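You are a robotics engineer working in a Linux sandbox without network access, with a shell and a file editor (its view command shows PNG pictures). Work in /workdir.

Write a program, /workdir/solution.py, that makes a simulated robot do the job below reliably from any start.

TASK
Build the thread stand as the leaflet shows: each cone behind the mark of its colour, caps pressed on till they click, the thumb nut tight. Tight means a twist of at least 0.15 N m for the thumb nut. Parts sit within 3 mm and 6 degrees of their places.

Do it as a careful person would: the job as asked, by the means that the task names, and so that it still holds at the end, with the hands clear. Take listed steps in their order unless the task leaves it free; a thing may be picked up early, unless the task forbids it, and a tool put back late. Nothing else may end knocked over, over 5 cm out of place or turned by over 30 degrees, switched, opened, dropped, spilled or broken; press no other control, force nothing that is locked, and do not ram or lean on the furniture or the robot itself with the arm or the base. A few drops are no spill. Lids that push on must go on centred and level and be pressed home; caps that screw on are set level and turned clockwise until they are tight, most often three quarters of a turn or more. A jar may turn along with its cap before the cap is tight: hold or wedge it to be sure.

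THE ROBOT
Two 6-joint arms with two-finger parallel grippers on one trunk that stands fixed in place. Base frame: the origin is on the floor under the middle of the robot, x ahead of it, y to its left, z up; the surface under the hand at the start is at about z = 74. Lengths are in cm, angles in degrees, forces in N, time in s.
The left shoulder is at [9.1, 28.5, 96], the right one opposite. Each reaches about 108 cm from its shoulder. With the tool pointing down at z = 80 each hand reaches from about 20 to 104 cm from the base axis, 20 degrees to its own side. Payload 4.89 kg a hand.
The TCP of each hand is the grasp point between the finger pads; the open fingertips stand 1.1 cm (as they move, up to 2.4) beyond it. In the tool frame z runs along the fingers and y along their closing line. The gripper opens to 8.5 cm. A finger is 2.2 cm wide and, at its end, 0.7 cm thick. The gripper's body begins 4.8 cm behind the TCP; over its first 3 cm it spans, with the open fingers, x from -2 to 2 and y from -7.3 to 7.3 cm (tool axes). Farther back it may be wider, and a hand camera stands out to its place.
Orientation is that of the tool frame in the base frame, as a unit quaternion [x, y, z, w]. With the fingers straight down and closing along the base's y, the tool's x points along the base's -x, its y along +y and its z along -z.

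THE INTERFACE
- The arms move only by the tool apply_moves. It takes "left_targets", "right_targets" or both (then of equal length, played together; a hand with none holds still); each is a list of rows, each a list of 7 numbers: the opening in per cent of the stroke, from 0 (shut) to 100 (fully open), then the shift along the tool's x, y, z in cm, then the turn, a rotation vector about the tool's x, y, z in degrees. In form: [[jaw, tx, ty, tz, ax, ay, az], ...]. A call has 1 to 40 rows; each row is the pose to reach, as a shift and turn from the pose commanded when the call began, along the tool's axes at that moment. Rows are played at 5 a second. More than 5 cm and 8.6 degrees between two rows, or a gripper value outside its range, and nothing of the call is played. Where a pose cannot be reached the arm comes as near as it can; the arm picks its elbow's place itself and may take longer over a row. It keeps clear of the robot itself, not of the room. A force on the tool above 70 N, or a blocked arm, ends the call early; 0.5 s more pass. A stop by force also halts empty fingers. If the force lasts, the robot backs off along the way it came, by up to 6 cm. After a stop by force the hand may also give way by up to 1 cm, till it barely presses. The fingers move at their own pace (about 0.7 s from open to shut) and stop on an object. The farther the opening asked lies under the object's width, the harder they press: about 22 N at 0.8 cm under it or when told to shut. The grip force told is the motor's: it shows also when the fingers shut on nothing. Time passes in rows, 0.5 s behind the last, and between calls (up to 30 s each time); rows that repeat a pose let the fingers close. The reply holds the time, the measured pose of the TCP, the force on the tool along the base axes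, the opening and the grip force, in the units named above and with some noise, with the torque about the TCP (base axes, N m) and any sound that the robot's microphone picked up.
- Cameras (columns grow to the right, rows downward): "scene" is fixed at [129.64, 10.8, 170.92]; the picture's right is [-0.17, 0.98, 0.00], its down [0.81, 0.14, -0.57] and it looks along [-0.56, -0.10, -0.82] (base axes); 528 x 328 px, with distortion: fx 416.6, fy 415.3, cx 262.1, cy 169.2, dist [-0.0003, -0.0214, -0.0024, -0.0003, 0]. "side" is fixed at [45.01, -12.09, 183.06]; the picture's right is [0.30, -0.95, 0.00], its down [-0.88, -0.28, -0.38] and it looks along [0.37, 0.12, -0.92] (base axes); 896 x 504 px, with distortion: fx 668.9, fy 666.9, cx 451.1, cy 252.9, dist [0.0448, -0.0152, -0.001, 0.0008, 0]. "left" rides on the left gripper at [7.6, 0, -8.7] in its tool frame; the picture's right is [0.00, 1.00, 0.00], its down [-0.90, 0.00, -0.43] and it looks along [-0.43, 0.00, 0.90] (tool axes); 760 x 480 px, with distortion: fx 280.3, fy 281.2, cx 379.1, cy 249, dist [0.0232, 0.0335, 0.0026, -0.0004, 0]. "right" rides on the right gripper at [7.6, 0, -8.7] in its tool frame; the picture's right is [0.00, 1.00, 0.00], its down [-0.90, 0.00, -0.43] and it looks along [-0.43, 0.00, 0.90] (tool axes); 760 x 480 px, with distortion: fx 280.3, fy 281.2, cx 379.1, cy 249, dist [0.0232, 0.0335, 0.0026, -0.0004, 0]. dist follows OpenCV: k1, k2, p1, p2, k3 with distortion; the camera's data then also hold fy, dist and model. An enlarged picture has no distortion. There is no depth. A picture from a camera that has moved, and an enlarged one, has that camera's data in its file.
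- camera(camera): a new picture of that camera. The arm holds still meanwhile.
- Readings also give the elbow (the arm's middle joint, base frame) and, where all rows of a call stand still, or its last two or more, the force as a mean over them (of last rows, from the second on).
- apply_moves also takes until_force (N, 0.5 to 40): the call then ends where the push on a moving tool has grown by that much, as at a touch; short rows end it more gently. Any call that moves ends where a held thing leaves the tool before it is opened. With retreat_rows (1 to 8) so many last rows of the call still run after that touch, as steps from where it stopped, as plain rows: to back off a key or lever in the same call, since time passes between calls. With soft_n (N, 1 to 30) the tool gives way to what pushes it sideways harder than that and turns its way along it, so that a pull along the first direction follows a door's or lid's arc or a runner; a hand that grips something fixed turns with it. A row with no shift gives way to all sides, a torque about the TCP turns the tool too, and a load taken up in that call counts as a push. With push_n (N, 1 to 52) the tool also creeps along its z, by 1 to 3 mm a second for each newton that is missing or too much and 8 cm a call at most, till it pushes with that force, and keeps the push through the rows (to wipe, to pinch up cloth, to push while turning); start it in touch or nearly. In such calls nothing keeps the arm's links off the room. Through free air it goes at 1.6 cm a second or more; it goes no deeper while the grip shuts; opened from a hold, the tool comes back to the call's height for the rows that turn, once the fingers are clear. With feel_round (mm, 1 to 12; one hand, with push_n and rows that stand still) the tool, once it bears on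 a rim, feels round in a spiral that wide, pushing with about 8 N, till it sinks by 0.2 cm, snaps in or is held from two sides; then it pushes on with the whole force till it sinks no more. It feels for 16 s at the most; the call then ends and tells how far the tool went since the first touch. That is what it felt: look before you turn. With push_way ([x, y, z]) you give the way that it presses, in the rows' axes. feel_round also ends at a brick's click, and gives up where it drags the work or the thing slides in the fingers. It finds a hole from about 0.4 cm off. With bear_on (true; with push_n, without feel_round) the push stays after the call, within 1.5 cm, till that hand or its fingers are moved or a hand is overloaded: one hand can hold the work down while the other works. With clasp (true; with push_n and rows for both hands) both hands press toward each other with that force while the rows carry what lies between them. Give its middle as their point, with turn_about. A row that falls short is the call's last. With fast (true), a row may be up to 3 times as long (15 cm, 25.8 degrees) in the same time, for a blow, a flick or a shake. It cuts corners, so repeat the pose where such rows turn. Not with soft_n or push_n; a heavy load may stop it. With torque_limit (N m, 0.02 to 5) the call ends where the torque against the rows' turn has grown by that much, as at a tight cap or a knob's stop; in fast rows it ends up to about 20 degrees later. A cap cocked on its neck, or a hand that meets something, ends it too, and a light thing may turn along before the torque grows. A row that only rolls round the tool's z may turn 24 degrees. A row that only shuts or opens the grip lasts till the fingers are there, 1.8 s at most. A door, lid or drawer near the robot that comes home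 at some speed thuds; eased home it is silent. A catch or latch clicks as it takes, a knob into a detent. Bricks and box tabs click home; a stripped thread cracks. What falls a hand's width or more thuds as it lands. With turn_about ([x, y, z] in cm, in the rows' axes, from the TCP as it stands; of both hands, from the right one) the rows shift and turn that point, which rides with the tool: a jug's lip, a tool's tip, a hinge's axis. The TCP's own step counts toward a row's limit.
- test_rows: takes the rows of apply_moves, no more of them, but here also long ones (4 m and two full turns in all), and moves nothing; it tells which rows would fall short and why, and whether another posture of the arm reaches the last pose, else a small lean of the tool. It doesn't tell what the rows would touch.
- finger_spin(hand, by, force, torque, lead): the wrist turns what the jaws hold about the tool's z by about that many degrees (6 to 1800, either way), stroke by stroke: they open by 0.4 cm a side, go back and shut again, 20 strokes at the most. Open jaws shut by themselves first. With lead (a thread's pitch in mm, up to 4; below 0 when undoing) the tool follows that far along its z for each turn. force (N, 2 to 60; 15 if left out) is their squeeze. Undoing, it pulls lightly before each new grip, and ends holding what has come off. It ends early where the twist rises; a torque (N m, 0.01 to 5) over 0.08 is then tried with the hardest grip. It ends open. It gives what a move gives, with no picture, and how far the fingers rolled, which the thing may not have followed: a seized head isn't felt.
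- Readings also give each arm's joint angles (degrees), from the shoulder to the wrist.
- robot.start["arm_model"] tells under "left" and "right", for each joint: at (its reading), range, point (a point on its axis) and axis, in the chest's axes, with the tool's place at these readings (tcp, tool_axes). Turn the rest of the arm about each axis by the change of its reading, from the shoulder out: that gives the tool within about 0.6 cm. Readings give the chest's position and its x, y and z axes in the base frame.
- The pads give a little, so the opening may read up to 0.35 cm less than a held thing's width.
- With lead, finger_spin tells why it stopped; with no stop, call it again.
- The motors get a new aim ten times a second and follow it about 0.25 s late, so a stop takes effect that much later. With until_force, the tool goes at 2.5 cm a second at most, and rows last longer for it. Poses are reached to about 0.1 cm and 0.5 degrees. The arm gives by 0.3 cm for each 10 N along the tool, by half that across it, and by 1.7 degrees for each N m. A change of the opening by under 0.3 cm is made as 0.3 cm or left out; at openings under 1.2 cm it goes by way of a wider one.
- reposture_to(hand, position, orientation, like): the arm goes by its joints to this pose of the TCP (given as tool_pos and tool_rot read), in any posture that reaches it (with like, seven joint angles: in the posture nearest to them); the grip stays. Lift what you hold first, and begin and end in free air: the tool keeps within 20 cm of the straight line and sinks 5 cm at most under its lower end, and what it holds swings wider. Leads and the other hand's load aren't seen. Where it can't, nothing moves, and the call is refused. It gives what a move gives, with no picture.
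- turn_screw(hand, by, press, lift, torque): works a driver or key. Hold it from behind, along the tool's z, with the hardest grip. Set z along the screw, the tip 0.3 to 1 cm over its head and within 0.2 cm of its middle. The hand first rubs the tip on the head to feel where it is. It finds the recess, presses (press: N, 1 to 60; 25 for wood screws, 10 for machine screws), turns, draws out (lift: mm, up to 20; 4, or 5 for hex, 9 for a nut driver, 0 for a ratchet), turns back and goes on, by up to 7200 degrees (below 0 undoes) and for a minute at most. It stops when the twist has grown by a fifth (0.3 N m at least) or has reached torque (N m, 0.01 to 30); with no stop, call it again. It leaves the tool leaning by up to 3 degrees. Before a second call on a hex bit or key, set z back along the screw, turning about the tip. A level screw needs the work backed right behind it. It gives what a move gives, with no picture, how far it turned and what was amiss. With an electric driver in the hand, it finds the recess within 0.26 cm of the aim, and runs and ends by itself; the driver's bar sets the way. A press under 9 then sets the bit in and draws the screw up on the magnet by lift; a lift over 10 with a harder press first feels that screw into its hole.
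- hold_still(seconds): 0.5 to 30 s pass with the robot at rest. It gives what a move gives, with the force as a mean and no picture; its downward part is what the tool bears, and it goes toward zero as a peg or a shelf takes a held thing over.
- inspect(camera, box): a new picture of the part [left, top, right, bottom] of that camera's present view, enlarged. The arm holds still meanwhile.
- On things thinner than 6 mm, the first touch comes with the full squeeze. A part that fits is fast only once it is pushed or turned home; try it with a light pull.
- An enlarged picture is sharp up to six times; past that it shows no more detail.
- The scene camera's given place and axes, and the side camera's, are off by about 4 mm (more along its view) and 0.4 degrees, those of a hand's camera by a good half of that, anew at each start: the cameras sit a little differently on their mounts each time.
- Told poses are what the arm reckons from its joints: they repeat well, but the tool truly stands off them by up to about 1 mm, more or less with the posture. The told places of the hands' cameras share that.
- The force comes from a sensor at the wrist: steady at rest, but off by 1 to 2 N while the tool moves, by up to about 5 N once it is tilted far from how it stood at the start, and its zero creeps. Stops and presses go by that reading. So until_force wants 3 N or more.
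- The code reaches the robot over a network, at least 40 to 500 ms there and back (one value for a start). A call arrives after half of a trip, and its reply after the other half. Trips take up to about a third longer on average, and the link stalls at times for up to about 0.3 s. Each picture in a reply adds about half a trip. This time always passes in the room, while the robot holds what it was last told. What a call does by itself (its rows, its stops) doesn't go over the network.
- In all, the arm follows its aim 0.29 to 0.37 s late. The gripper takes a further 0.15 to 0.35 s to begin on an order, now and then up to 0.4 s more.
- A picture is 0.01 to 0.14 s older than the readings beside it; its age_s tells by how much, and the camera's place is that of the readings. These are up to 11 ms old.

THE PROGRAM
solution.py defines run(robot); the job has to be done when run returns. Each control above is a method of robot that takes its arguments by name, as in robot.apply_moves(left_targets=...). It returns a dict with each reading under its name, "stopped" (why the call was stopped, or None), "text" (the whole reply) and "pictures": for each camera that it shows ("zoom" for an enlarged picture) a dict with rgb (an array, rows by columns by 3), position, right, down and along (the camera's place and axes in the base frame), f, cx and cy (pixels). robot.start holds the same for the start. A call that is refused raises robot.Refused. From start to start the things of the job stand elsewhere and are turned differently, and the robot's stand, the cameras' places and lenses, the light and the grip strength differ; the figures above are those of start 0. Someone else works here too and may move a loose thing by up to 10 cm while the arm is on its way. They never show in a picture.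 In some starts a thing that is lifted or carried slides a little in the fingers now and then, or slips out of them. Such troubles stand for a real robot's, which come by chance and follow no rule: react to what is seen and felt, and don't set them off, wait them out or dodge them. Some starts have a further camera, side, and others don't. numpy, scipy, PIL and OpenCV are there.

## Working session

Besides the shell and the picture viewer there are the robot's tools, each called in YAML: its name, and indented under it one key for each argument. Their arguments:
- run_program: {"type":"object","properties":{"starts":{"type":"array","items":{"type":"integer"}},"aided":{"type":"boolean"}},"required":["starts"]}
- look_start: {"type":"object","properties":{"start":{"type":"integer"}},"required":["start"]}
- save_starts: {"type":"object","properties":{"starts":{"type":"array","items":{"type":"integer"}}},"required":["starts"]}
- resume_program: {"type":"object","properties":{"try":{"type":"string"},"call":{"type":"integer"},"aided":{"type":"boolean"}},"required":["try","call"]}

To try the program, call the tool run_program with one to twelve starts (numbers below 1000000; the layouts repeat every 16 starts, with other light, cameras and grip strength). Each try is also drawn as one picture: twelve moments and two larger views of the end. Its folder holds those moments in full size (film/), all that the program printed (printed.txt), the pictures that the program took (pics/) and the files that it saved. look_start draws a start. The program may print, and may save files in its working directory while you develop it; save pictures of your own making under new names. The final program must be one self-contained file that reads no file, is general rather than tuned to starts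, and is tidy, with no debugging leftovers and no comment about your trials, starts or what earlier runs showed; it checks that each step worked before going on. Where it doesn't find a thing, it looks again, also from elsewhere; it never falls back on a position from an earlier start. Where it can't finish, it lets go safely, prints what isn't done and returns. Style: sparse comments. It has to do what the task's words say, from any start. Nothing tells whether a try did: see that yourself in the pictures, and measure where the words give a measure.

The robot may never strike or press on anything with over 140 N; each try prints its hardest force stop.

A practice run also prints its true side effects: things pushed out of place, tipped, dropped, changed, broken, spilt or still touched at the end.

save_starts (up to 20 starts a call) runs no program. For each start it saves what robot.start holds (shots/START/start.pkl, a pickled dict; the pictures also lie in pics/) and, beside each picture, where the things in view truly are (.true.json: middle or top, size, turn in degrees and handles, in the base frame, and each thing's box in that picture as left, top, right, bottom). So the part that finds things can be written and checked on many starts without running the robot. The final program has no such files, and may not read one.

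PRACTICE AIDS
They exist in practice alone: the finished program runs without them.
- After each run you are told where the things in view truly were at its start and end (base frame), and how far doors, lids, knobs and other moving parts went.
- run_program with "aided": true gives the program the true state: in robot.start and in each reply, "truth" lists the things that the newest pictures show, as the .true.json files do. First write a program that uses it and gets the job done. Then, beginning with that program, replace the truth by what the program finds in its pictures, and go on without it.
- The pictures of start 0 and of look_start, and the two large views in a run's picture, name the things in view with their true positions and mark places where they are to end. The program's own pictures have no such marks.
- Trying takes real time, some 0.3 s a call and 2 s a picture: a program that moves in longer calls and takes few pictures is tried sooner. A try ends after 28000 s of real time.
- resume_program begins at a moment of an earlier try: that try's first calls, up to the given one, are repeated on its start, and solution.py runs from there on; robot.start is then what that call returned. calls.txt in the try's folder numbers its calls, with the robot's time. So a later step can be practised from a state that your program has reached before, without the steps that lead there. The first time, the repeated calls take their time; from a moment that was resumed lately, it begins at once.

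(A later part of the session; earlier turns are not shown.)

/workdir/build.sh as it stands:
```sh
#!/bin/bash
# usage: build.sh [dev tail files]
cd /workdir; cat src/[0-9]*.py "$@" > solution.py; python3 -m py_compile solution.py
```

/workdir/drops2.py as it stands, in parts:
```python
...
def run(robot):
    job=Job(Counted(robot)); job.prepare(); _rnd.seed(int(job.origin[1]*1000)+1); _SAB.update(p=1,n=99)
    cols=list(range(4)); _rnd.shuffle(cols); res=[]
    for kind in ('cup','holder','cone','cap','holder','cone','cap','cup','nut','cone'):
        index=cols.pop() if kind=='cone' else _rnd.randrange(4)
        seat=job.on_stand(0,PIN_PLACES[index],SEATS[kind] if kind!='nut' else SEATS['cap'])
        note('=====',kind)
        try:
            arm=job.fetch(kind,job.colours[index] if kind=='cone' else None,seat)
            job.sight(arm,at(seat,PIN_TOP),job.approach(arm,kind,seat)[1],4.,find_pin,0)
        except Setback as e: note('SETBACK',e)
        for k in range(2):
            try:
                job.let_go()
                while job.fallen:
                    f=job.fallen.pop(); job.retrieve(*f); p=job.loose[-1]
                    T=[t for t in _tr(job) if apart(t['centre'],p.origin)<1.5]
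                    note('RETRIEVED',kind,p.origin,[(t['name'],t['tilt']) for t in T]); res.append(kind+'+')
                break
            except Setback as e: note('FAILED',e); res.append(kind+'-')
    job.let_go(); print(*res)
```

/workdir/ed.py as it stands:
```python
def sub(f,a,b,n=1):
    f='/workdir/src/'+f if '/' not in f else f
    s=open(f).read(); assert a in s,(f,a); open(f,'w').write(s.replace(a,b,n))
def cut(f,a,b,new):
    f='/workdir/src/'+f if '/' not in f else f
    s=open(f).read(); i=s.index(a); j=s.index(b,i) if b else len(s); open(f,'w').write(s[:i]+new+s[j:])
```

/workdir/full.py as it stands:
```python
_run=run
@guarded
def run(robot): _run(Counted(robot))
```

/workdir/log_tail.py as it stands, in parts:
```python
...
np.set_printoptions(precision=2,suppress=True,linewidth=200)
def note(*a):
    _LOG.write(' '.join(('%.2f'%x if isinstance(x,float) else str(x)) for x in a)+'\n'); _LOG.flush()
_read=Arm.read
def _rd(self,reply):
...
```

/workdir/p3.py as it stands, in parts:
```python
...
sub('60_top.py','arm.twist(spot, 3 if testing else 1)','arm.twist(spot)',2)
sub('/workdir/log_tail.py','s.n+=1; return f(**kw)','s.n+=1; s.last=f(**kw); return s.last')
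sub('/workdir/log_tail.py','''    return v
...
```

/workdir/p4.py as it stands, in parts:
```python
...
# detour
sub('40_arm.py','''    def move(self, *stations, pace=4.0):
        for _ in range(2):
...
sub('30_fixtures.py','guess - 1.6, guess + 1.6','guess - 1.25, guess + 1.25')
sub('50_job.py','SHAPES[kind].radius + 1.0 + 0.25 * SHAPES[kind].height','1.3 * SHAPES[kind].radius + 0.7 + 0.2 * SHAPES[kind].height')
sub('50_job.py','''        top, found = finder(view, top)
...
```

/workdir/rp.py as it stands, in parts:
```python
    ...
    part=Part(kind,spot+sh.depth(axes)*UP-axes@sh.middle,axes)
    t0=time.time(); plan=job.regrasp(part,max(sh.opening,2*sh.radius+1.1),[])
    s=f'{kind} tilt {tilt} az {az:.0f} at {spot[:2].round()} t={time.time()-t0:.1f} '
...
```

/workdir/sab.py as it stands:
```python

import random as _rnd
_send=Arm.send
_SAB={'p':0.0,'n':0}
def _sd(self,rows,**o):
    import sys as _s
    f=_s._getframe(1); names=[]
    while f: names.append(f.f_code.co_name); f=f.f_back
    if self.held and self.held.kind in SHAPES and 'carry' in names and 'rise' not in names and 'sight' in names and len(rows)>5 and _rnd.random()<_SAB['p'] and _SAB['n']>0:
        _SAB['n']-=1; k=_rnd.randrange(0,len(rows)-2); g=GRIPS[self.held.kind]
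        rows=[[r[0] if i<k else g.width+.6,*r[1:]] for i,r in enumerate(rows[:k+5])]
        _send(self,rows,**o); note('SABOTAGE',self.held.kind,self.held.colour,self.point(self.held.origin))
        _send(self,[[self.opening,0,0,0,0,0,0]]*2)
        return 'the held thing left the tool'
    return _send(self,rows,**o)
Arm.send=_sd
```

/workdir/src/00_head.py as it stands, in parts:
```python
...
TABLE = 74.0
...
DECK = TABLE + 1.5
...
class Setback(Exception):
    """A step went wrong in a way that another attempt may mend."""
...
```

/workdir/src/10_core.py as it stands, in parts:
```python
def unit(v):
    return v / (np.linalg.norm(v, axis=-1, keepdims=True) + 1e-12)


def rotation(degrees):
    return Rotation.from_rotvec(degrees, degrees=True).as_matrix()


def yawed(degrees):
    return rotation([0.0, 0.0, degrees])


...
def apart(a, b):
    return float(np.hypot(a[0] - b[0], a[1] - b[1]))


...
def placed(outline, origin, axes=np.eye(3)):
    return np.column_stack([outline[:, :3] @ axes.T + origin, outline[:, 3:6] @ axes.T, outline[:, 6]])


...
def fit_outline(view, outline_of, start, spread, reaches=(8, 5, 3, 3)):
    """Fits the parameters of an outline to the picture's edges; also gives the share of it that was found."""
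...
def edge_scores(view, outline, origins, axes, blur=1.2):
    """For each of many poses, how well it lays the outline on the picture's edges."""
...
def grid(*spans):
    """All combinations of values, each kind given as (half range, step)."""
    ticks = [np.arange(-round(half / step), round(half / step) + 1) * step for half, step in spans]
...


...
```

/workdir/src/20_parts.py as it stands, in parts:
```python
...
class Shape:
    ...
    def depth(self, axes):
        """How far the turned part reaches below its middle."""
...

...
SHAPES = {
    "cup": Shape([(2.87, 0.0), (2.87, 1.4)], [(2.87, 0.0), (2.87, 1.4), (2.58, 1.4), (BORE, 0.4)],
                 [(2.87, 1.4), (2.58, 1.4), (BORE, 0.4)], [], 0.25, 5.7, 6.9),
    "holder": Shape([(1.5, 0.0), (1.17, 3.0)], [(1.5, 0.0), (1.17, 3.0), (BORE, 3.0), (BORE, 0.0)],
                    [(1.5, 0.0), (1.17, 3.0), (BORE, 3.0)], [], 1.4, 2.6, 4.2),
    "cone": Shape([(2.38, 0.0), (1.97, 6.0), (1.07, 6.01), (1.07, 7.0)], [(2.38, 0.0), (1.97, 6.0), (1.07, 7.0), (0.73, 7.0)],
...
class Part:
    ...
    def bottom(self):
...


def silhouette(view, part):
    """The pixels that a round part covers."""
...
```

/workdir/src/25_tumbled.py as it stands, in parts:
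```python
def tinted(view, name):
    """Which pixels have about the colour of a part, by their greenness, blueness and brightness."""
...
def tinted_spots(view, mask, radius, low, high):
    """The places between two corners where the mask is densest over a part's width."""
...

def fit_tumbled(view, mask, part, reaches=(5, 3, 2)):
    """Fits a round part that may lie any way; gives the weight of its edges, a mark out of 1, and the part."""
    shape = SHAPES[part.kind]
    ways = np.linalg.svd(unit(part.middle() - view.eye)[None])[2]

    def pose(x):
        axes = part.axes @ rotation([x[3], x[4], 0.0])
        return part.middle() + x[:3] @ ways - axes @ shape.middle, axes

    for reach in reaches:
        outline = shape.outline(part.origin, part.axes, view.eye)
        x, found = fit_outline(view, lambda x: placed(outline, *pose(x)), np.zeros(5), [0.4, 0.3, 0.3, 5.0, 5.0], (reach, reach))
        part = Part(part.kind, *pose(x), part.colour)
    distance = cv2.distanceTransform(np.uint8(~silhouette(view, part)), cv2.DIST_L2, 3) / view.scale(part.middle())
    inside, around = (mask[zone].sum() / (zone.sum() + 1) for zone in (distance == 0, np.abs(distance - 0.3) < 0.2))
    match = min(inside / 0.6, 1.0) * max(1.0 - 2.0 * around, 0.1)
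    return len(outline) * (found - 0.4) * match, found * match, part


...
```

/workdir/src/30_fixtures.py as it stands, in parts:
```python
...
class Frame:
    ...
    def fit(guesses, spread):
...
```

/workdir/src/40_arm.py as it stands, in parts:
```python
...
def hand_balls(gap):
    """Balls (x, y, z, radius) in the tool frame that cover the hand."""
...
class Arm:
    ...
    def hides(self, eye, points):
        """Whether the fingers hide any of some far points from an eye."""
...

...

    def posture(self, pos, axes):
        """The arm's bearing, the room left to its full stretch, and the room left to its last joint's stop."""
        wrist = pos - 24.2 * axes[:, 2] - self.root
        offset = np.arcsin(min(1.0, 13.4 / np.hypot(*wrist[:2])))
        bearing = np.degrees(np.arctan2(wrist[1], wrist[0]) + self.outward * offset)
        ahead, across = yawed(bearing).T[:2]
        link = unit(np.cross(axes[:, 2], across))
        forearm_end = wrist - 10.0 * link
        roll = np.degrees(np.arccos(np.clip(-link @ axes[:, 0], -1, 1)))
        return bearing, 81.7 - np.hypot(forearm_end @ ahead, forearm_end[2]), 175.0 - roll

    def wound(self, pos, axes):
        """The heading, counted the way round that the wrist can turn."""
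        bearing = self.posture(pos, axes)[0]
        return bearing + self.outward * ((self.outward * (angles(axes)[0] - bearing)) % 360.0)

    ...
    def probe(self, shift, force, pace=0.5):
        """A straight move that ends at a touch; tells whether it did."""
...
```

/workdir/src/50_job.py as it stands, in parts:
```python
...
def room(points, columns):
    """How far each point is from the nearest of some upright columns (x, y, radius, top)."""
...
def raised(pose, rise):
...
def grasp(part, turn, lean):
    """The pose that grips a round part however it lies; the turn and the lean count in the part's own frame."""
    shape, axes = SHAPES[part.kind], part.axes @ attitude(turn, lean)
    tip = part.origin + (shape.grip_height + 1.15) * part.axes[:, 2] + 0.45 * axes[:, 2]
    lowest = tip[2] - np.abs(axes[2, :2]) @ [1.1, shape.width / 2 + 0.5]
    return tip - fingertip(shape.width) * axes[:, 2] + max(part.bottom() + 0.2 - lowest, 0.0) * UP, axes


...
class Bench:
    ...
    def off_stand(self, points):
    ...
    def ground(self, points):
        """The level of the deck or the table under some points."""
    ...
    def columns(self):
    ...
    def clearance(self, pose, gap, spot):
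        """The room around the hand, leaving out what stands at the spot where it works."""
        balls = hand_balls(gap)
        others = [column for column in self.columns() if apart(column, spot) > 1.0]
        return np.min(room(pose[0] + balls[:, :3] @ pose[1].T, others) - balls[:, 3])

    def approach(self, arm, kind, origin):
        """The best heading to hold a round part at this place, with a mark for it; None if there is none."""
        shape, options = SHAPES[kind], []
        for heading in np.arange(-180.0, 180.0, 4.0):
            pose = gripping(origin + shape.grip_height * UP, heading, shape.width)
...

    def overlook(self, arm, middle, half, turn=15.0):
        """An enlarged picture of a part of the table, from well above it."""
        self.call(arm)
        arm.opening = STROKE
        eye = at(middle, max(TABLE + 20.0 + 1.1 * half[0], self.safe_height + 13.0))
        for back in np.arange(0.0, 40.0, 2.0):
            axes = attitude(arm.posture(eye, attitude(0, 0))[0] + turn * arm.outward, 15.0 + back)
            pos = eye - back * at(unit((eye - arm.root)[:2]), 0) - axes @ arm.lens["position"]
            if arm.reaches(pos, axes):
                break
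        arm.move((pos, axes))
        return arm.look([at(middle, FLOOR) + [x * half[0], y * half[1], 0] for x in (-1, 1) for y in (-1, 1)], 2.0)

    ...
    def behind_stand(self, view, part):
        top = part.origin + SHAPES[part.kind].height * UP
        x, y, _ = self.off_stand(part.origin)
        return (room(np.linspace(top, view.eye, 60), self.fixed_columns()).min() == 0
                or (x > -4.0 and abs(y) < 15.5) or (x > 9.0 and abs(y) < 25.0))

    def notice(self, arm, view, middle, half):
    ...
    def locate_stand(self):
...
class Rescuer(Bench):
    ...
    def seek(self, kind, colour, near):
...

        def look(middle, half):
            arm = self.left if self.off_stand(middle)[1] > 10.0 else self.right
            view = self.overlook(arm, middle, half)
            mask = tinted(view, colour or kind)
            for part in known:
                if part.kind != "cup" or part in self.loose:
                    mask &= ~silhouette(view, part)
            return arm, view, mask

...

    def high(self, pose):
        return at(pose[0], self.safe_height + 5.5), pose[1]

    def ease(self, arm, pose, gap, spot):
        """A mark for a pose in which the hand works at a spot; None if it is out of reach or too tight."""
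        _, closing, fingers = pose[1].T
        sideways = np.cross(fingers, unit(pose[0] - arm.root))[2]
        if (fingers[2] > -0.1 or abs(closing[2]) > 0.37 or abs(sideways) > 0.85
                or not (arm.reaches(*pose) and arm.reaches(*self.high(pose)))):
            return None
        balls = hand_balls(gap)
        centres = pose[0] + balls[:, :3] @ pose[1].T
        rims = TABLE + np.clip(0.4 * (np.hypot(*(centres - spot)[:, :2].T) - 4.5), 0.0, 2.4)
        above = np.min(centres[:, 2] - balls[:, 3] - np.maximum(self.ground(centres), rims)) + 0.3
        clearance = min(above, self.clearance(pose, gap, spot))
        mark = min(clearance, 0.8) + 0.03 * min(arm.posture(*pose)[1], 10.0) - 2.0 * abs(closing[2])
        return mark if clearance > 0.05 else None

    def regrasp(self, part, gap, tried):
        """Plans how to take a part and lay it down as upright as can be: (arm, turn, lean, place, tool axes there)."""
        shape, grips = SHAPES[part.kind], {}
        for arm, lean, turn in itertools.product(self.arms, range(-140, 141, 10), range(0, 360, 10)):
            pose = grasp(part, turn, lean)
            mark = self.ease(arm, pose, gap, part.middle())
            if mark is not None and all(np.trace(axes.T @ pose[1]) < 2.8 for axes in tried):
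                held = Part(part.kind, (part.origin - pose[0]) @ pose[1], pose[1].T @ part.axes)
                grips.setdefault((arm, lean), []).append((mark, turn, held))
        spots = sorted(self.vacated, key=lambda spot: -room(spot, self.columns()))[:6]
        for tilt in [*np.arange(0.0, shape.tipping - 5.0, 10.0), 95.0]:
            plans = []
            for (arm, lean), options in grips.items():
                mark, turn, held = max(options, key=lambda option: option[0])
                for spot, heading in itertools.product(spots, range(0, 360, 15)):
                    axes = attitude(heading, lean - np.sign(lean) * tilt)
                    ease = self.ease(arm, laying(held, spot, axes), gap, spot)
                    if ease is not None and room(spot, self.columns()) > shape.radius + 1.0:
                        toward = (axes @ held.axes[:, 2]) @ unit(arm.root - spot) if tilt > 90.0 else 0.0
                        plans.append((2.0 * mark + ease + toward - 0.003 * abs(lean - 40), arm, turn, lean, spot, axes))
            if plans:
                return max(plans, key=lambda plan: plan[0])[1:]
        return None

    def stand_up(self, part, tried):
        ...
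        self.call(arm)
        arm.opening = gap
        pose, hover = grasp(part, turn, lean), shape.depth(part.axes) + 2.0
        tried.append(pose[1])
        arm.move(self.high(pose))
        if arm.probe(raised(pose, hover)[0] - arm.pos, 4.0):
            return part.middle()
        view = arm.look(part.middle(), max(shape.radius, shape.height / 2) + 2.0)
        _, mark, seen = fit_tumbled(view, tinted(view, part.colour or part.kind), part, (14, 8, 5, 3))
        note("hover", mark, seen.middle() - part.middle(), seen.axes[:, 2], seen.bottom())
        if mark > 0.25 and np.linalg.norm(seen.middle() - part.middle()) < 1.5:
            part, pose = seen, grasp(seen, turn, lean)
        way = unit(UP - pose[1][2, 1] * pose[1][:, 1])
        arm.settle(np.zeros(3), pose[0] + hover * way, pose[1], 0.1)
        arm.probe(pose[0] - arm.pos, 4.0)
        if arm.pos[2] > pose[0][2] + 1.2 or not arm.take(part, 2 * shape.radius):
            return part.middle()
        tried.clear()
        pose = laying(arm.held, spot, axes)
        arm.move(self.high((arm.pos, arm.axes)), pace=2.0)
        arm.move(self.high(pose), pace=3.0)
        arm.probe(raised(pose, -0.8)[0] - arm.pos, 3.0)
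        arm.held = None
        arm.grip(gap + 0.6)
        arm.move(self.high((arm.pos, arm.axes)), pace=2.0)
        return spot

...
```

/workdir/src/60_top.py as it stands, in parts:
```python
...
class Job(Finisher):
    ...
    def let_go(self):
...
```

```bash
cd /workdir && python3 - <<'EOF'
from ed import *
cut('25_tumbled.py','def fit_tumbled(',None,'''def fit_tumbled(view, mask, part):
    """Fits a round part that may lie any way; gives the weight of its edges, a mark out of 1, and the part."""
    shape, scale = SHAPES[part.kind], view.scale(part.middle())
    ways = np.linalg.svd(unit(part.middle() - view.eye)[None])[2]

    def pose(x):
        axes = part.axes @ rotation([x[3], x[4], 0.0])
        return part.middle() + x[:3] @ ways - axes @ shape.middle, axes

    for reach in np.geomspace(min(0.3 * scale, 14.0) + 1.0, 2.5, 4).astype(int):
        outline = shape.outline(part.origin, part.axes, view.eye)
        x, found = fit_outline(view, lambda x: placed(outline, *pose(x)), np.zeros(5), [0.5, 0.3, 0.3, 5.0, 5.0], (reach, reach))
        part = Part(part.kind, *pose(x), part.colour)
    distance = cv2.distanceTransform(np.uint8(~silhouette(view, part)), cv2.DIST_L2, 3) / scale
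    inside, around = (mask[zone].sum() / (zone.sum() + 1) for zone in (distance == 0, np.abs(distance - 0.3) < 0.2))
    match = min(inside / 0.6, 1.0) * max(1.0 - 2.0 * around, 0.1)
    return len(outline) * max(found - 0.35, 0.0) * match, found * match, part


def likely_poses(view, kind, colour, spot, ground):
    """The ways that a round part seen at about this spot may lie."""
    shape, guesses = SHAPES[kind], []
    shifts = shape.radius * grid((0.56, 0.08), (0.56, 0.08), (0, 1))
    blur = round(0.035 * shape.radius * view.scale(spot) + 0.4, 1)
    for tilt in shape.tilts:
        for azimuth in np.arange(0.0, 360.0, 15.0 if 25 < tilt < 155 else 45.0 if tilt % 180 else 360.0):
            axes = yawed(azimuth) @ rotation([0.0, tilt, 0.0])
            middle = spot + (ground + shape.depth(axes) - spot[2]) * (view.eye - spot) / (view.eye - spot)[2]
            origins = middle + shifts - axes @ shape.middle
            outline = shape.outline(middle - axes @ shape.middle, axes, view.eye)
            scores = edge_scores(view, outline, origins, axes, blur)
            guesses.append((scores.max() / len(outline) ** 0.7, Part(kind, origins[scores.argmax()], axes, colour)))
    return [part for _, part in sorted(guesses, key=lambda guess: -guess[0])[:12]]


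''')
cut('40_arm.py','    def posture(self, pos, axes):','    def wound(','''    def wrist(self, pos, axes):
        """The arm's bearing, the middle of its wrist, and the end of its forearm."""
        middle = pos - 24.2 * axes[:, 2]
        x, y, _ = middle - self.root
        bearing = np.degrees(np.arctan2(y, x) + self.outward * np.arcsin(min(1.0, 13.4 / np.hypot(x, y))))
        return bearing, middle, middle - 10.0 * unit(np.cross(axes[:, 2], yawed(bearing)[:, 1]))

    def posture(self, pos, axes):
        """The arm's bearing, the room left to its full stretch, and the room left to its last joint's stop."""
        bearing, middle, end = self.wrist(pos, axes)
        x, y, _ = (end - middle) @ axes
        ahead, _, up = (end - self.root) @ yawed(bearing)
        return bearing, 81.7 - np.hypot(ahead, up), (self.outward * np.degrees(np.arctan2(y, x)) + 210.0) % 360.0 - 35.0

    def wrist_balls(self, pos, axes):
        bearing, middle, end = self.wrist(pos, axes)
        side = self.outward * yawed(bearing)[:, 1]
        return np.array([[*middle, 6.0]] + [[*(end + step * side), 7.5] for step in (0.0, 7.0, 14.0)])

''')
sub('50_job.py','''    def overlook(self, arm, middle, half, turn=15.0):''','''    def overlook(self, arm, middle, half, turn=15.0, aside=0.0):''')
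sub('50_job.py','np.arange(0.0, 40.0, 2.0)','np.arange(aside, 40.0, 2.0)')
cut('50_job.py','        def look(middle, half):','    def high(','''        def look(middle, half, aside):
            arm = self.left if self.off_stand(middle)[1] > 10.0 else self.right
            view = self.overlook(arm, middle, half, aside=aside)
            mask = tinted(view, colour or kind)
            for part in known:
                if part.kind != "cup" or part in self.loose:
                    mask &= ~silhouette(view, part)
            return arm, (view, mask)

        def fits(picture, spot, ground):
            return [fit_tumbled(*picture, part) for part in likely_poses(picture[0], kind, colour, spot, ground)]

        for middle in [near] + sorted(tiles, key=lambda tile: apart(tile, near)):
            arm, wide = look(middle, (12.0, 18.0), 0.0)
            spots = [spot for spot in tinted_spots(*wide, SHAPES[kind].radius, middle - [14, 22, 0], middle + [14, 22, 0])
                     if not arm.hides(wide[0].eye, spot) and not self.at_leaflet(spot)]
            finds = [max(fits(wide, spot, self.ground(spot) + 0.3), key=lambda fit: fit[0]) for spot in spots[:10]]
            finds += [fit_tumbled(*wide, part) for part in on_pins]
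            for _, mark, part in sorted(finds, key=lambda fit: -fit[1])[:3]:
                note("seek", kind, mark, part.middle(), part.axes[:, 2])
                if mark > 0.35 and all(np.linalg.norm(part.middle() - other.middle()) > 1.0 for other in known):
                    _, close = look(part.middle(), (5.0, 5.0), 10.0)
                    _, again, part = max(fits(close, part.middle(), part.bottom()) + [fit_tumbled(*close, part)],
                                         key=lambda fit: fit[0] + fit_tumbled(*wide, fit[2])[0])
                    note("near", kind, again, part.middle(), part.axes[:, 2], part.bottom())
                    if again > 0.3 and mark + again > 0.85:
                        return part
        return None

''')
sub('50_job.py','''                or (x > -4.0 and abs(y) < 15.5) or (x > 9.0 and abs(y) < 25.0))
''','''                or self.ground(part.origin) == DECK or self.at_leaflet(part.origin))

    def at_leaflet(self, point):
        x, y, _ = self.off_stand(point)
        return x > 7.5 and abs(y) < 15.5 or x > 9.0 and abs(y) < 25.0
''')
sub('50_job.py','''        x, y, _ = self.off_stand(part.origin)
''','')
cut('50_job.py','        balls = hand_balls(gap)\n        centres = pose[0]','        mark = min(clearance, 0.8)','''        balls = hand_balls(gap)
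        balls[:, :3] = pose[0] + balls[:, :3] @ pose[1].T
        centres, radii = np.hsplit(np.vstack([balls, arm.wrist_balls(*pose)]), [3])
        rims = TABLE + np.clip(0.4 * (np.hypot(*(centres - spot)[:, :2].T) - 4.5), 0.0, 2.0)
        above = centres[:, 2] + 0.3 - np.maximum(self.ground(centres), rims)
        beside = room(centres, [column for column in self.columns() if apart(column, spot) > 1.0])
        clearance = np.min(np.minimum(above, beside) - radii[:, 0])
''')
sub('50_job.py','+ 0.45 * axes[:, 2]','+ 0.7 * axes[:, 2]')
sub('50_job.py','part, (14, 8, 5, 3))','part)')
sub('50_job.py','''        arm.probe(raised(pose, -0.8)[0] - arm.pos, 3.0)
''','''        arm.probe(raised(pose, -0.8)[0] - arm.pos, 3.0)
        if arm.pos[2] > pose[0][2] + 2.0:
            raise Setback(f"there is no room to set the {part.kind} down")
''')
EOF
sed -i 's/plan=job.regrasp/plan=job.regrasp/' rp.py; python3 rp.py 1 > /tmp/rp1.txt & python3 rp.py 2 > /tmp/rp2.txt; wait; cat /tmp/rp1.txt /tmp/rp2.txt | cut -c1-110
```

```text
[87.454 -0.461 75.484] 15 [array([69.914, 26.861, 74.362]), array([ 78.3  , -34.696,  74.348]), array([80.284,
cone tilt 95 az 298 at [73. -5.] t=0.7 right lean 60 pick [-62. -35.] place [70. 27.] [90. 60.] tilt 0
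holder tilt 96 az 271 at [ 78. -33.] t=0.6 right lean 60 pick [-89. -36.] place [ 78. -35.] [45. 60.] tilt 0
cap tilt 180 az 94 at [ 75. -20.] t=1.8 left lean 140 pick [ 94. -40.] place [70. 27.] [165.  45.] tilt 95
cup tilt 18 az 353 at [73. -0.] t=1.7 left lean 40 pick [-7. 22.] place [70. 27.] [15. 40.] tilt 0
nut tilt 90 az 58 at [ 79. -15.] t=0.6 left lean 70 pick [ 58. -21.] place [70. 27.] [105.  70.] tilt 0
cone tilt 95 az 221 at [84. 19.] t=0.7 left lean -50 pick [41. 45.] place [70. 27.] [ 45. -50.] tilt 0
cone tilt 95 az 22 at [80. -3.] t=0.4 left lean 70 pick [ 24. -27.] place [70. 27.] [-75.  70.] tilt 0
holder tilt 96 az 183 at [74. 24.] t=0.9 left lean 60 pick [-177.  -36.] place [70. 27.] [60. 60.] tilt 0
cap tilt 180 az 246 at [71. 23.] t=1.3 left lean 140 pick [-114.  -40.] place [70. 27.] [165.  45.] tilt 95
cup tilt 180 az 69 at [72. 22.] t=1.7 left lean 140 pick [ 69. -40.] place [70. 27.] [105.  70.] tilt 70
nut tilt 90 az 3 at [ 77. -16.] t=0.7 right lean 70 pick [  3. -20.] place [ 78. -35.] [60. 60.] tilt 10
cone tilt 95 az 9 at [77.  7.] t=0.4 left lean 80 pick [  9. -15.] place [70. 27.] [-75.  80.] tilt 0
cone tilt 95 az 299 at [ 85. -20.] t=0.5 right lean 70 pick [-61. -25.] place [ 78. -35.] [60. 70.] tilt 0
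holder tilt 96 az 249 at [ 75. -12.] t=0.9 right lean 60 pick [-111.  -36.] place [ 78. -35.] [45. 60.] tilt 0
cap tilt 180 az 152 at [ 64. -15.] t=1.4 left lean 140 pick [152. -40.] place [70. 27.] [165.  45.] tilt 95
cup tilt 180 az 123 at [84. 22.] t=0.9 left lean 140 pick [-107.  -40.] place [70. 27.] [105.  70.] tilt 70
nut tilt 180 az 92 at [ 91. -19.] t=0.4 right lean 140 pick [-98. -40.] place [ 78. -35.] [-120.   45.] tilt 9
cone tilt 95 az 251 at [74. 19.] t=0.7 left lean 60 pick [-109.  -35.] place [70. 27.] [30. 60.] tilt 0
cone tilt 95 az 164 at [78. 12.] t=0.7 left lean 60 pick [164. -35.] place [70. 27.] [30. 60.] tilt 0
holder tilt 96 az 132 at [75. -3.] t=0.7 left lean 60 pick [132. -36.] place [70. 27.] [60. 60.] tilt 0
cap tilt 112 az 113 at [ 72. -12.] t=0.5 left lean 70 pick [113. -42.] place [70. 27.] [105.  70.] tilt 0
cup tilt 180 az 285 at [93. 18.] t=0.3 
nut tilt 180 az 48 at [ 77. -20.] t=0.9 left lean 140 pick [168. -40.] place [70. 27.] [165.  45.] tilt 95
cone tilt 95 az 305 at [ 75. -14.] t=0.6 right lean 70 pick [-55. -25.] place [ 78. -35.] [60. 70.] tilt 0
[87.454 -0.461 75.484] 15 [array([69.914, 26.861, 74.362]), array([ 78.3  , -34.696,  74.348]), array([80.284,
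cone tilt 95 az 202 at [74. 12.] t=0.9 left lean 60 pick [-158.  -35.] place [70. 27.] [30. 60.] tilt 0
holder tilt 96 az 152 at [78. 12.] t=0.6 left lean 60 pick [152. -36.] place [70. 27.] [60. 60.] tilt 0
cap tilt 112 az 184 at [ 70. -10.] t=0.6 left lean 70 pick [-176.  -42.] place [70. 27.] [105.  70.] tilt 0
cup tilt 180 az 318 at [ 67. -20.] t=1.8 left lean 140 pick [158. -40.] place [70. 27.] [105.  70.] tilt 70
nut tilt 90 az 310 at [80.  7.] t=1.1 right lean -60 pick [130.  30.] place [70. 27.] [-165.  -40.] tilt 20
cone tilt 95 az 36 at [ 78. -20.] t=0.6 left lean 90 pick [38. -6.] place [70. 27.] [-75.  80.] tilt 10
cone tilt 95 az 41 at [71.  8.] t=0.7 left lean 60 pick [ 41. -35.] place [70. 27.] [30. 60.] tilt 0
holder tilt 96 az 223 at [78. -0.] t=0.7 left lean 60 pick [-137.  -36.] place [70. 27.] [60. 60.] tilt 0
cap tilt 180 az 248 at [ 90. -20.] t=0.7 left lean -130 pick [-12.  50.] place [70. 27.] [ 15. -35.] tilt 95
cup tilt 180 az 334 at [ 66. -13.] t=1.6 left lean 140 pick [174. -40.] place [70. 27.] [105.  70.] tilt 70
nut tilt 90 az 18 at [ 77. -12.] t=0.6 left lean 80 pick [ 18. -10.] place [70. 27.] [105.  70.] tilt 10
cone tilt 95 az 2 at [76.  2.] t=0.7 left lean 90 pick [ 2. -5.] place [70. 27.] [-75.  80.] tilt 10
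cone tilt 95 az 221 at [ 76. -13.] t=0.7 right lean 60 pick [-139.  -35.] place [70. 27.] [90. 60.] tilt 0
holder tilt 96 az 203 at [ 66. -19.] t=0.7 left lean 60 pick [-157.  -36.] place [70. 27.] [60. 60.] tilt 0
cap tilt 180 az 241 at [70. -2.] t=1.3 left lean 140 pick [-119.  -40.] place [70. 27.] [165.  45.] tilt 95
cup tilt 180 az 19 at [90. 20.] t=0.3 
nut tilt 180 az 223 at [ 66. -16.] t=1.1 left lean 140 pick [-147.  -40.] place [70. 27.] [165.  45.] tilt 95
cone tilt 95 az 198 at [ 83. -22.] t=0.6 right lean 70 pick [-162.  -25.] place [ 78. -35.] [60. 70.] tilt 0
cone tilt 95 az 93 at [ 82. -21.] t=0.9 right lean 70 pick [ 93. -25.] place [ 78. -35.] [60. 70.] tilt 0
holder tilt 96 az 88 at [94. 30.] t=0.4 left lean 100 pick [88.  4.] place [70. 27.] [105.  70.] tilt 30
cap tilt 112 az 226 at [79.  6.] t=0.5 left lean 70 pick [-134.  -42.] place [70. 27.] [105.  70.] tilt 0
cup tilt 18 az 55 at [ 88. -19.] t=0.7 right lean 40 pick [65. 22.] place [70. 27.] [30. 40.] tilt 0
nut tilt 90 az 152 at [ 71. -16.] t=0.8 left lean 50 pick [152. -40.] place [70. 27.] [15. 50.] tilt 0
cone tilt 95 az 244 at [70.  2.] t=0.9 left lean 60 pick [-116.  -35.] place [70. 27.] [30. 60.] tilt 0
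```

```bash
cd /workdir && python3 - <<'EOF'
from ed import *
sub('50_job.py','self.safe_height + 5.5','self.safe_height + 8.0')
sub('/workdir/drops2.py','''                job.let_go()
                while''','''                job.let_go(); job.locate_stand()
                while''')
sub('/workdir/log_tail.py',"def note(*a):\n","def note(*a):\n    a=[np.round(x,0) if isinstance(x,tuple) else x for x in a]\n")
EOF
./build.sh log_tail.py sab.py drops2.py
```

```text
(no output)
```

run_program:
  starts: [208,209,210]
  aided: true

```text
start 208: the program ran to its end; ended at 664 s after 274 calls; force stops 0; side effects: cone holder on the floor; picture: runs/021_start208/film.png
truly, at the start (base frame, cm): thread stand base middle [90.4, -6.1, 79.1], turned -91.0 degrees; cone cup middle [71.2, 19.0, 75.1], turned -82.0 degrees; cone holder middle [70.2, 26.8, 75.9], turned -82.0 degrees; yellow overlocker cone middle [89.3, -32.5, 77.9], turned -93.0 degrees; cone cup middle [79.7, 28.0, 75.1], turned -82.0 degrees; cone holder middle [80.7, 20.2, 75.9], turned -82.0 degrees; red overlocker cone middle [90.2, 21.5, 77.9], turned -82.0 degrees; cone cup middle [70.1, -31.4, 75.1], turned -93.0 degrees; cone holder middle [79.7, -32.0, 75.9], turned -93.0 degrees; green overlocker cone middle [88.3, -48.3, 77.9], turned -93.0 degrees; cone cup middle [79.2, -39.8, 75.1], turned -93.0 degrees; cone holder middle [69.6, -39.3, 75.9], turned -93.0 degrees; blue overlocker cone middle [88.2, 37.1, 77.9], turned -82.0 degrees; square mast middle [66.0, -7.1, 75.0], turned 44.0 degrees; thread guide middle [71.7, -6.8, 75.1], turned 95.0 degrees; cone cap middle [78.6, 35.9, 75.4], turned -82.0 degrees
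truly, at the end (base frame, cm): thread stand base middle [90.4, -6.1, 79.1], turned -91.0 degrees; cone cup middle [71.2, 19.0, 75.1], turned -82.0 degrees; cone holder middle [78.1, 17.9, 75.9], turned -119.0 degrees; yellow overlocker cone middle [89.3, -32.5, 77.9], turned -94.0 degrees; cone cup middle [81.0, 1.7, 74.7], turned -118.0 degrees; cone holder middle [80.7, 20.2, 75.9], turned -82.0 degrees; red overlocker cone middle [90.0, 21.5, 77.9], turned 90.0 degrees; cone cup middle [70.1, -31.4, 75.1], turned -93.0 degrees; cone holder middle [79.7, -32.0, 75.9], turned -93.0 degrees; green overlocker cone middle [84.2, -32.4, 77.9], turned -98.0 degrees; cone cup middle [81.2, -13.1, 74.7], turned -106.0 degrees; cone holder middle [26.0, -37.6, 2.2], turned -76.0 degrees; blue overlocker cone middle [69.1, 34.9, 77.9], turned -48.0 degrees; square mast middle [66.0, -7.1, 75.0], turned 42.0 degrees; thread guide middle [71.6, -6.8, 75.1], turned 96.0 degrees; cone cap middle [87.1, 23.8, 75.6], turned 44.0 degrees
cup+ holder- cone+ cap- holder+ cone+ cap+ cup+ nut- cone+

start 209: the program ran to its end; ended at 960 s after 371 calls; force stops 0; side effects: none; picture: runs/021_start209/film.png
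truly, at the start (base frame, cm): thread stand base middle [87.8, -5.4, 79.1], turned -91.0 degrees; cone cup middle [71.4, 16.6, 75.1], turned -90.0 degrees; cone holder middle [71.4, 24.5, 75.9], turned -90.0 degrees; yellow overlocker cone middle [88.9, -29.2, 77.9], turned -92.0 degrees; cone cup middle [81.0, 24.5, 75.1], turned -90.0 degrees; cone holder middle [81.0, 16.6, 75.9], turned -90.0 degrees; red overlocker cone middle [90.6, 16.6, 77.9], turned -90.0 degrees; cone cup middle [69.7, -28.6, 75.1], turned -92.0 degrees; cone holder middle [79.3, -28.9, 75.9], turned -92.0 degrees; green overlocker cone middle [88.4, -45.0, 77.9], turned -92.0 degrees; cone cup middle [79.1, -36.8, 75.1], turned -92.0 degrees; cone holder middle [69.5, -36.5, 75.9], turned -92.0 degrees; blue overlocker cone middle [90.6, 32.4, 77.9], turned -90.0 degrees; square mast middle [67.9, -5.9, 75.0], turned 38.0 degrees; thread guide middle [73.5, -6.0, 75.1], turned 90.0 degrees; cone cap middle [81.0, 32.4, 75.4], turned -90.0 degrees
truly, at the end (base frame, cm): thread stand base middle [87.8, -5.4, 79.1], turned -91.0 degrees; cone cup middle [71.4, 16.6, 75.1], turned -90.0 degrees; cone holder middle [75.0, 19.9, 75.9], turned -106.0 degrees; yellow overlocker cone middle [89.0, -29.3, 77.9], turned 4.0 degrees; cone cup middle [84.4, 21.5, 75.1], turned -105.0 degrees; cone holder middle [82.1, 16.3, 75.9], turned -87.0 degrees; red overlocker cone middle [90.9, 16.9, 77.9], turned 73.0 degrees; cone cup middle [69.1, -27.6, 75.1], turned -97.0 degrees; cone holder middle [79.2, -29.1, 75.9], turned -92.0 degrees; green overlocker cone middle [88.4, -45.0, 77.9], turned -92.0 degrees; cone cup middle [79.2, -36.7, 75.1], turned 31.0 degrees; cone holder middle [68.3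, -37.7, 75.9], turned -84.0 degrees; blue overlocker cone middle [90.6, 32.4, 77.9], turned 96.0 degrees; square mast middle [67.9, -5.9, 75.0], turned 97.0 degrees; thread guide middle [73.5, -6.0, 75.1], turned 90.0 degrees; cone cap middle [79.7, 13.6, 75.8], turned 168.0 degrees
cup+ holder+ cone+ cap+ holder+ cone+ cap- cup+ nut+ cone+

start 210: the program ran to its end; ended at 756 s after 295 calls; force stops 0; side effects: none; picture: runs/021_start210/film.png
truly, at the start (base frame, cm): thread stand base middle [87.8, -16.2, 79.1], turned -89.0 degrees; cone cup middle [70.0, 7.9, 75.1], turned -87.0 degrees; cone holder middle [69.6, 15.8, 75.9], turned -87.0 degrees; yellow overlocker cone middle [89.8, -42.3, 77.9], turned -99.0 degrees; cone cup middle [79.2, 16.3, 75.1], turned -87.0 degrees; cone holder middle [79.6, 8.4, 75.9], turned -87.0 degrees; red overlocker cone middle [89.2, 8.9, 77.9], turned -87.0 degrees; cone cup middle [70.8, -39.3, 75.1], turned -99.0 degrees; cone holder middle [80.3, -40.8, 75.9], turned -99.0 degrees; green overlocker cone middle [87.3, -57.9, 77.9], turned -99.0 degrees; cone cup middle [79.1, -48.6, 75.1], turned -99.0 degrees; cone holder middle [69.6, -47.1, 75.9], turned -99.0 degrees; blue overlocker cone middle [88.4, 24.6, 77.9], turned -87.0 degrees; square mast middle [66.8, -15.5, 75.0], turned 41.0 degrees; thread guide middle [72.5, -15.5, 75.1], turned 92.0 degrees; cone cap middle [78.8, 24.2, 75.4], turned -87.0 degrees
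truly, at the end (base frame, cm): thread stand base middle [87.8, -16.2, 79.1], turned -89.0 degrees; cone cup middle [70.1, 7.1, 75.1], turned -85.0 degrees; cone holder middle [74.9, 8.6, 75.9], turned -96.0 degrees; yellow overlocker cone middle [76.5, -40.9, 77.9], turned -151.0 degrees; cone cup middle [78.8, -3.3, 75.6], turned -66.0 degrees; cone holder middle [79.7, 7.9, 75.9], turned -86.0 degrees; red overlocker cone middle [79.0, 24.3, 77.9], turned -119.0 degrees; cone cup middle [70.8, -39.3, 75.1], turned -99.0 degrees; cone holder middle [80.6, -40.8, 75.9], turned -100.0 degrees; green overlocker cone middle [87.3, -57.9, 77.9], turned -99.0 degrees; cone cup middle [79.1, -48.6, 75.1], turned -99.0 degrees; cone holder middle [69.6, -47.2, 75.9], turned -99.0 degrees; blue overlocker cone middle [87.8, 24.5, 77.9], turned 169.0 degrees; square mast middle [66.8, -15.4, 75.0], turned -10.0 degrees; thread guide middle [72.3, -15.6, 75.1], turned 93.0 degrees; cone cap middle [82.9, 0.8, 75.0], turned -158.0 degrees
cup+ holder+ cone+ cap+ cone+ cup+ nut+ cone+
```

```bash
cd /workdir; grep -c "hardest press" runs/021*/log.txt; for s in 208 209 210; do grep -E "^(=====|SAB|seek|near|regrasp|hover|RETR|FAIL|Trace|SETBACK)" runs/021_start$s/log.txt | grep -v "held thing left" | awk '!($1=="seek" && $3<0.3)' | cut -c1-110 | awk '/^=====/{if(bad||n>1)printf "%s",buf; buf="";bad=0;n=0} {buf=buf $0 "\n"} /^FAIL/{bad=1} /^regrasp/{n++} END{if(bad||n>1)printf "%s",buf}'; echo; done; grep -h RETRIEVED runs/021*/log.txt | grep -v ", 0)\]" | cut -c1-120
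```

```text
runs/021_start208/log.txt:0
runs/021_start209/log.txt:0
runs/021_start210/log.txt:0
===== holder
SABOTAGE holder None [ 84.72 -17.11  86.57]
seek holder 0.34 [76.44  9.61 76.18] [ 0.83  0.56 -0.02]
seek holder 0.31 [74.46 16.1  76.38] [-0.11  0.83  0.54]
FAILED no holder could be found and stood up
===== cap
SABOTAGE cap None [82.39 10.68 86.57]
seek cap 0.44 [87.18 24.01 75.05] [ 0.55 -0.79 -0.28]
near cap 0.45 [87.12 23.86 75.4 ] [ 0.54 -0.76 -0.35] 74.17
FAILED there is no way to grip the cap as it lies
===== nut
SABOTAGE nut None [84.84 -9.29 86.67]
seek nut 0.73 [82.89 -4.4  74.94] [-0.06  0.03 -1.  ]
near nut 0.66 [82.83 -4.44 74.94] [ 0.07  0.   -1.  ] 74.04
FAILED there is no way to grip the nut as it lies

===== cone
SABOTAGE cone red [79.67 -1.18 86.55]
seek cone 0.43 [79.06 19.22 77.12] [-0.3  -0.83 -0.47]
near cone 0.57 [78.84 17.79 76.57] [ 0.01  1.   -0.08] 74.41
regrasp left 170 -30 [-90.  65.] [90.68 16.67 74.26] [105. -30.]
hover 0.62 [-0.01 -0.15 -0.06] [ 0.03  1.   -0.08] 74.34
seek cone 0.65 [78.85 18.46 77.15] [ 0.03  1.   -0.09]
near cone 0.27 [78.34 17.72 77.56] [ 0.11  0.95 -0.29] 74.95
seek cone 0.57 [57.31 29.49 76.4 ] [ 0.95  0.03 -0.32]
near cone 0.05 [57.07 29.46 76.14] [ 0.91 -0.03 -0.41] 73.32
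seek cone 0.49 [78.8  17.81 76.62] [ 0.02  1.   -0.07]
near cone 0.55 [78.84 17.77 76.58] [ 0.01  1.   -0.08] 74.41
regrasp left 200 -40 [-92.  57.] [90.68 16.67 74.26] [120. -40.]
hover 0.49 [-0.07 -0.14 -0.1 ] [ 0.03  1.   -0.08] 74.31
seek cone 0.88 [90.99 17.05 77.89] [ 0.   -0.02  1.  ]
near cone 0.74 [91.01 16.99 77.84] [ 0.01 -0.02  1.  ] 74.29
RETRIEVED cone [90.97 17.05 74.4 ] [('red overlocker cone', 0)]
===== cap
SABOTAGE cap None [79.72  1.8  86.58]
seek cap 0.44 [79.72 12.54 76.1 ] [0.   0.96 0.29]
near cap 0.54 [79.84 13.11 74.16] [ 0.01 -0.3  -0.95] 72.97
FAILED there is no way to grip the cap as it lies
===== nut
SABOTAGE nut None [79.43 14.38 86.63]
seek nut 0.75 [78.66 27.06 74.7 ] [ 0.04 -0.   -1.  ]
near nut 0.60 [78.67 26.78 75.02] [ 0.   -0.04 -1.  ] 74.17
regrasp left 130 140 [140. -42.] [71.47 32.48 74.35] [165.  45.]
hover 0.42 [-0.11 -0.12  0.17] [-0.01  0.   -1.  ] 74.38
seek nut 0.77 [71.29 32.25 75.13] [-0.96  0.27  0.02]
near nut 0.81 [71.43 32.17 75.42] [-0.96  0.29 -0.  ] 74.03
regrasp left 0 60 [163. -30.] [71.47 32.48 74.35] [60. 60.]
hover 0.87 [-0.15 -0.1   0.27] [-0.95  0.3   0.  ] 74.30
seek nut 0.76 [71.68 32.35 74.58] [-0.08  0.22  0.97]
near nut 0.88 [71.69 32.48 74.98] [-0.01 -0.02  1.  ] 74.17
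RETRIEVED nut [71.69 32.49 74.4 ] []
===== cone
SABOTAGE cone blue [72.7  29.83 86.5 ]
seek cone 0.68 [78.95 28.35 76.56] [ 0.87 -0.49 -0.08]
near cone 0.48 [79.02 28.29 76.42] [ 0.87 -0.49 -0.07] 74.28
regrasp left 170 -110 [152. -16.] [81.08 32.54 74.4 ] [ 15. -15.]
hover 0.37 [-0.09 -0.15  0.02] [ 0.87 -0.49 -0.07] 74.30
seek cone 0.65 [81.09 33.35 76.14] [-0.91 -0.27 -0.32]
near cone 0.64 [81.21 33.28 76.45] [-0.95 -0.29 -0.09] 74.26
regrasp left 0 60 [-163.  -35.] [90.67 32.44 74.27] [45. 60.]
hover 0.62 [ 0.05 -0.13  0.  ] [-0.96 -0.27 -0.08] 74.29
seek cone 0.92 [90.7  32.6  78.29] [-0.01 -0.03  1.  ]
near cone 0.80 [90.73 32.55 77.81] [ 0.   -0.02  1.  ] 74.27
RETRIEVED cone [90.72 32.61 74.4 ] [('blue overlocker cone', 0)]

===== nut
SABOTAGE nut None [76.67  7.77 86.58]
seek nut 0.60 [64.09 26.83 75.55] [ 0.    0.04 -1.  ]
near nut 0.70 [64.52 26.58 75.52] [ 0.02 -0.04 -1.  ] 74.66
regrasp left 240 140 [120. -43.] [69.25 23.67 74.3 ] [165.  45.]
hover 0.23 [-0.6   0.93  0.53] [ 0.03  0.04 -1.  ] 75.19
seek nut 0.71 [69.56 23.1  75.39] [-0.97  0.25  0.01]
near nut 0.62 [69.74 23.12 75.33] [-0.96  0.26 -0.  ] 73.94
regrasp left 0 50 [165. -40.] [69.25 23.67 74.3 ] [15. 50.]
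hover 0.26 [-0.34  0.03  0.14] [-0.95  0.32  0.01] 74.08
seek nut 0.66 [68.68 23.63 74.71] [ 0.29 -0.05  0.95]
near nut 0.85 [69.05 23.59 74.86] [-0.01 -0.01  1.  ] 74.05
RETRIEVED nut [69.06 23.6  74.4 ] []

RETRIEVED cap [89.12 29.44 74.4 ] []
RETRIEVED nut [71.69 32.49 74.4 ] []
RETRIEVED cup [79.45 -1.84 74.4 ] [('cone cup', 4)]
RETRIEVED nut [69.06 23.6  74.4 ] []
```

```bash
cd /workdir && python3 - <<'EOF'
from ed import *
sub('50_job.py','range(-140, 141, 10)','range(-170, 181, 10)')
sub('50_job.py','shape.tipping - 5.0, 10.0), 95.0]','shape.tipping - 5.0, 10.0), 95.0, 180.0]')
sub('25_tumbled.py','max(1.0 - 2.0 * around, 0.1)\n','max(1.0 - 2.0 * around, 0.1) * (part.bottom() > TABLE - 0.7)\n')
EOF
./build.sh log_tail.py full.py; cat st.py | head -50
```

```text
import sys,glob,re,numpy as np,collections
np.set_printoptions(precision=2,suppress=True,linewidth=200)
S=collections.defaultdict(list)
def nums(l): return [float(x) for x in re.findall(r'-?\d+\.?\d*(?:e-?\d+)?',l)]
for d in sorted(glob.glob(f'runs/{sys.argv[1]}_*')):
    L=open(d+'/log.txt').read().split('\n'); step=''; kind=''; out=[]; clock=0
    for i,l in enumerate(L):
        if l.startswith('  . '): clock=nums(l)[0]
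        if l.startswith('====='): step=l[6:]; kind=step.split()[-1] if 'pin' not in step else step.split()[1]
        elif l.startswith('held'):
            n=nums(l); x=n[6:12]; S['held '+l.split()[1]].append(n[-1])
            if max(abs(x[0]),abs(x[2]))>.25 or abs(x[4])>2: out.append(f'{clock:.0f} {step}: slide {x[0]:.2f} {x[2]:.2f} sw {x[4]:.1f} f {n[-1]:.2f}')
        elif l.startswith('sight'): S['top '+kind].append(nums(l)[-2]); S['off '+kind].append(nums(l)[-1])
        elif l.startswith('socket'): S['socket'].append(nums(l)[-1])
        elif l.startswith('take'): S['take '+kind].append(nums(l)[-1])
        elif l.startswith('locate'): S['locate '+kind].append(nums(l)[-1])
        elif l.startswith('sits'):
            n=nums(l); S['sits f '+kind].append(n[-1]); S['sits z '+kind].append(n[2])
            if n[-1]<.3 or n[2]>.4: out.append(f'{clock:.0f} {step}: {l}')
        elif l.startswith('seated'):
            n=nums(l); S['seated '+kind].append(n[2])
            if n[2]>.65: out.append(f'{clock:.0f} {step}: {l}')
        elif l.startswith('entered'):
            if nums(l)[0]>0: out.append(f'{clock:.0f} {step}: {l}')
        elif l.startswith('click False') or l.startswith('SETBACK') or 'Error' in l: out.append(f'{clock:.0f} {step}: {l[:110]}')
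        elif l.startswith('TRUE'):
            n=nums(l)
            if max(map(abs,n[:3]))>.25 or n[3]>1: out.append(f'{clock:.0f} {l}')
        elif l.startswith('twists'):
            n=nums(l)
            if len(n)>2 or n[1]>.2: out.append(f'{clock:.0f} {l}')
            else: S['free twist'].append(n[1])
        if 'heard' in l and 'snap' not in l: out.append(f'{clock:.0f} {step}: '+l[l.index('heard'):][:60])
    print(d[5:]); [print('   ',o) for o in out]
if len(sys.argv)>2:
  for k in sorted(S): a=np.array(S[k]); print(f'{k:16s} n{len(a):3d} min {a.min():.2f} p10 {np.percentile(a,10):.2f} med {np.median(a):.2f} max {a.max():.2f}')
```

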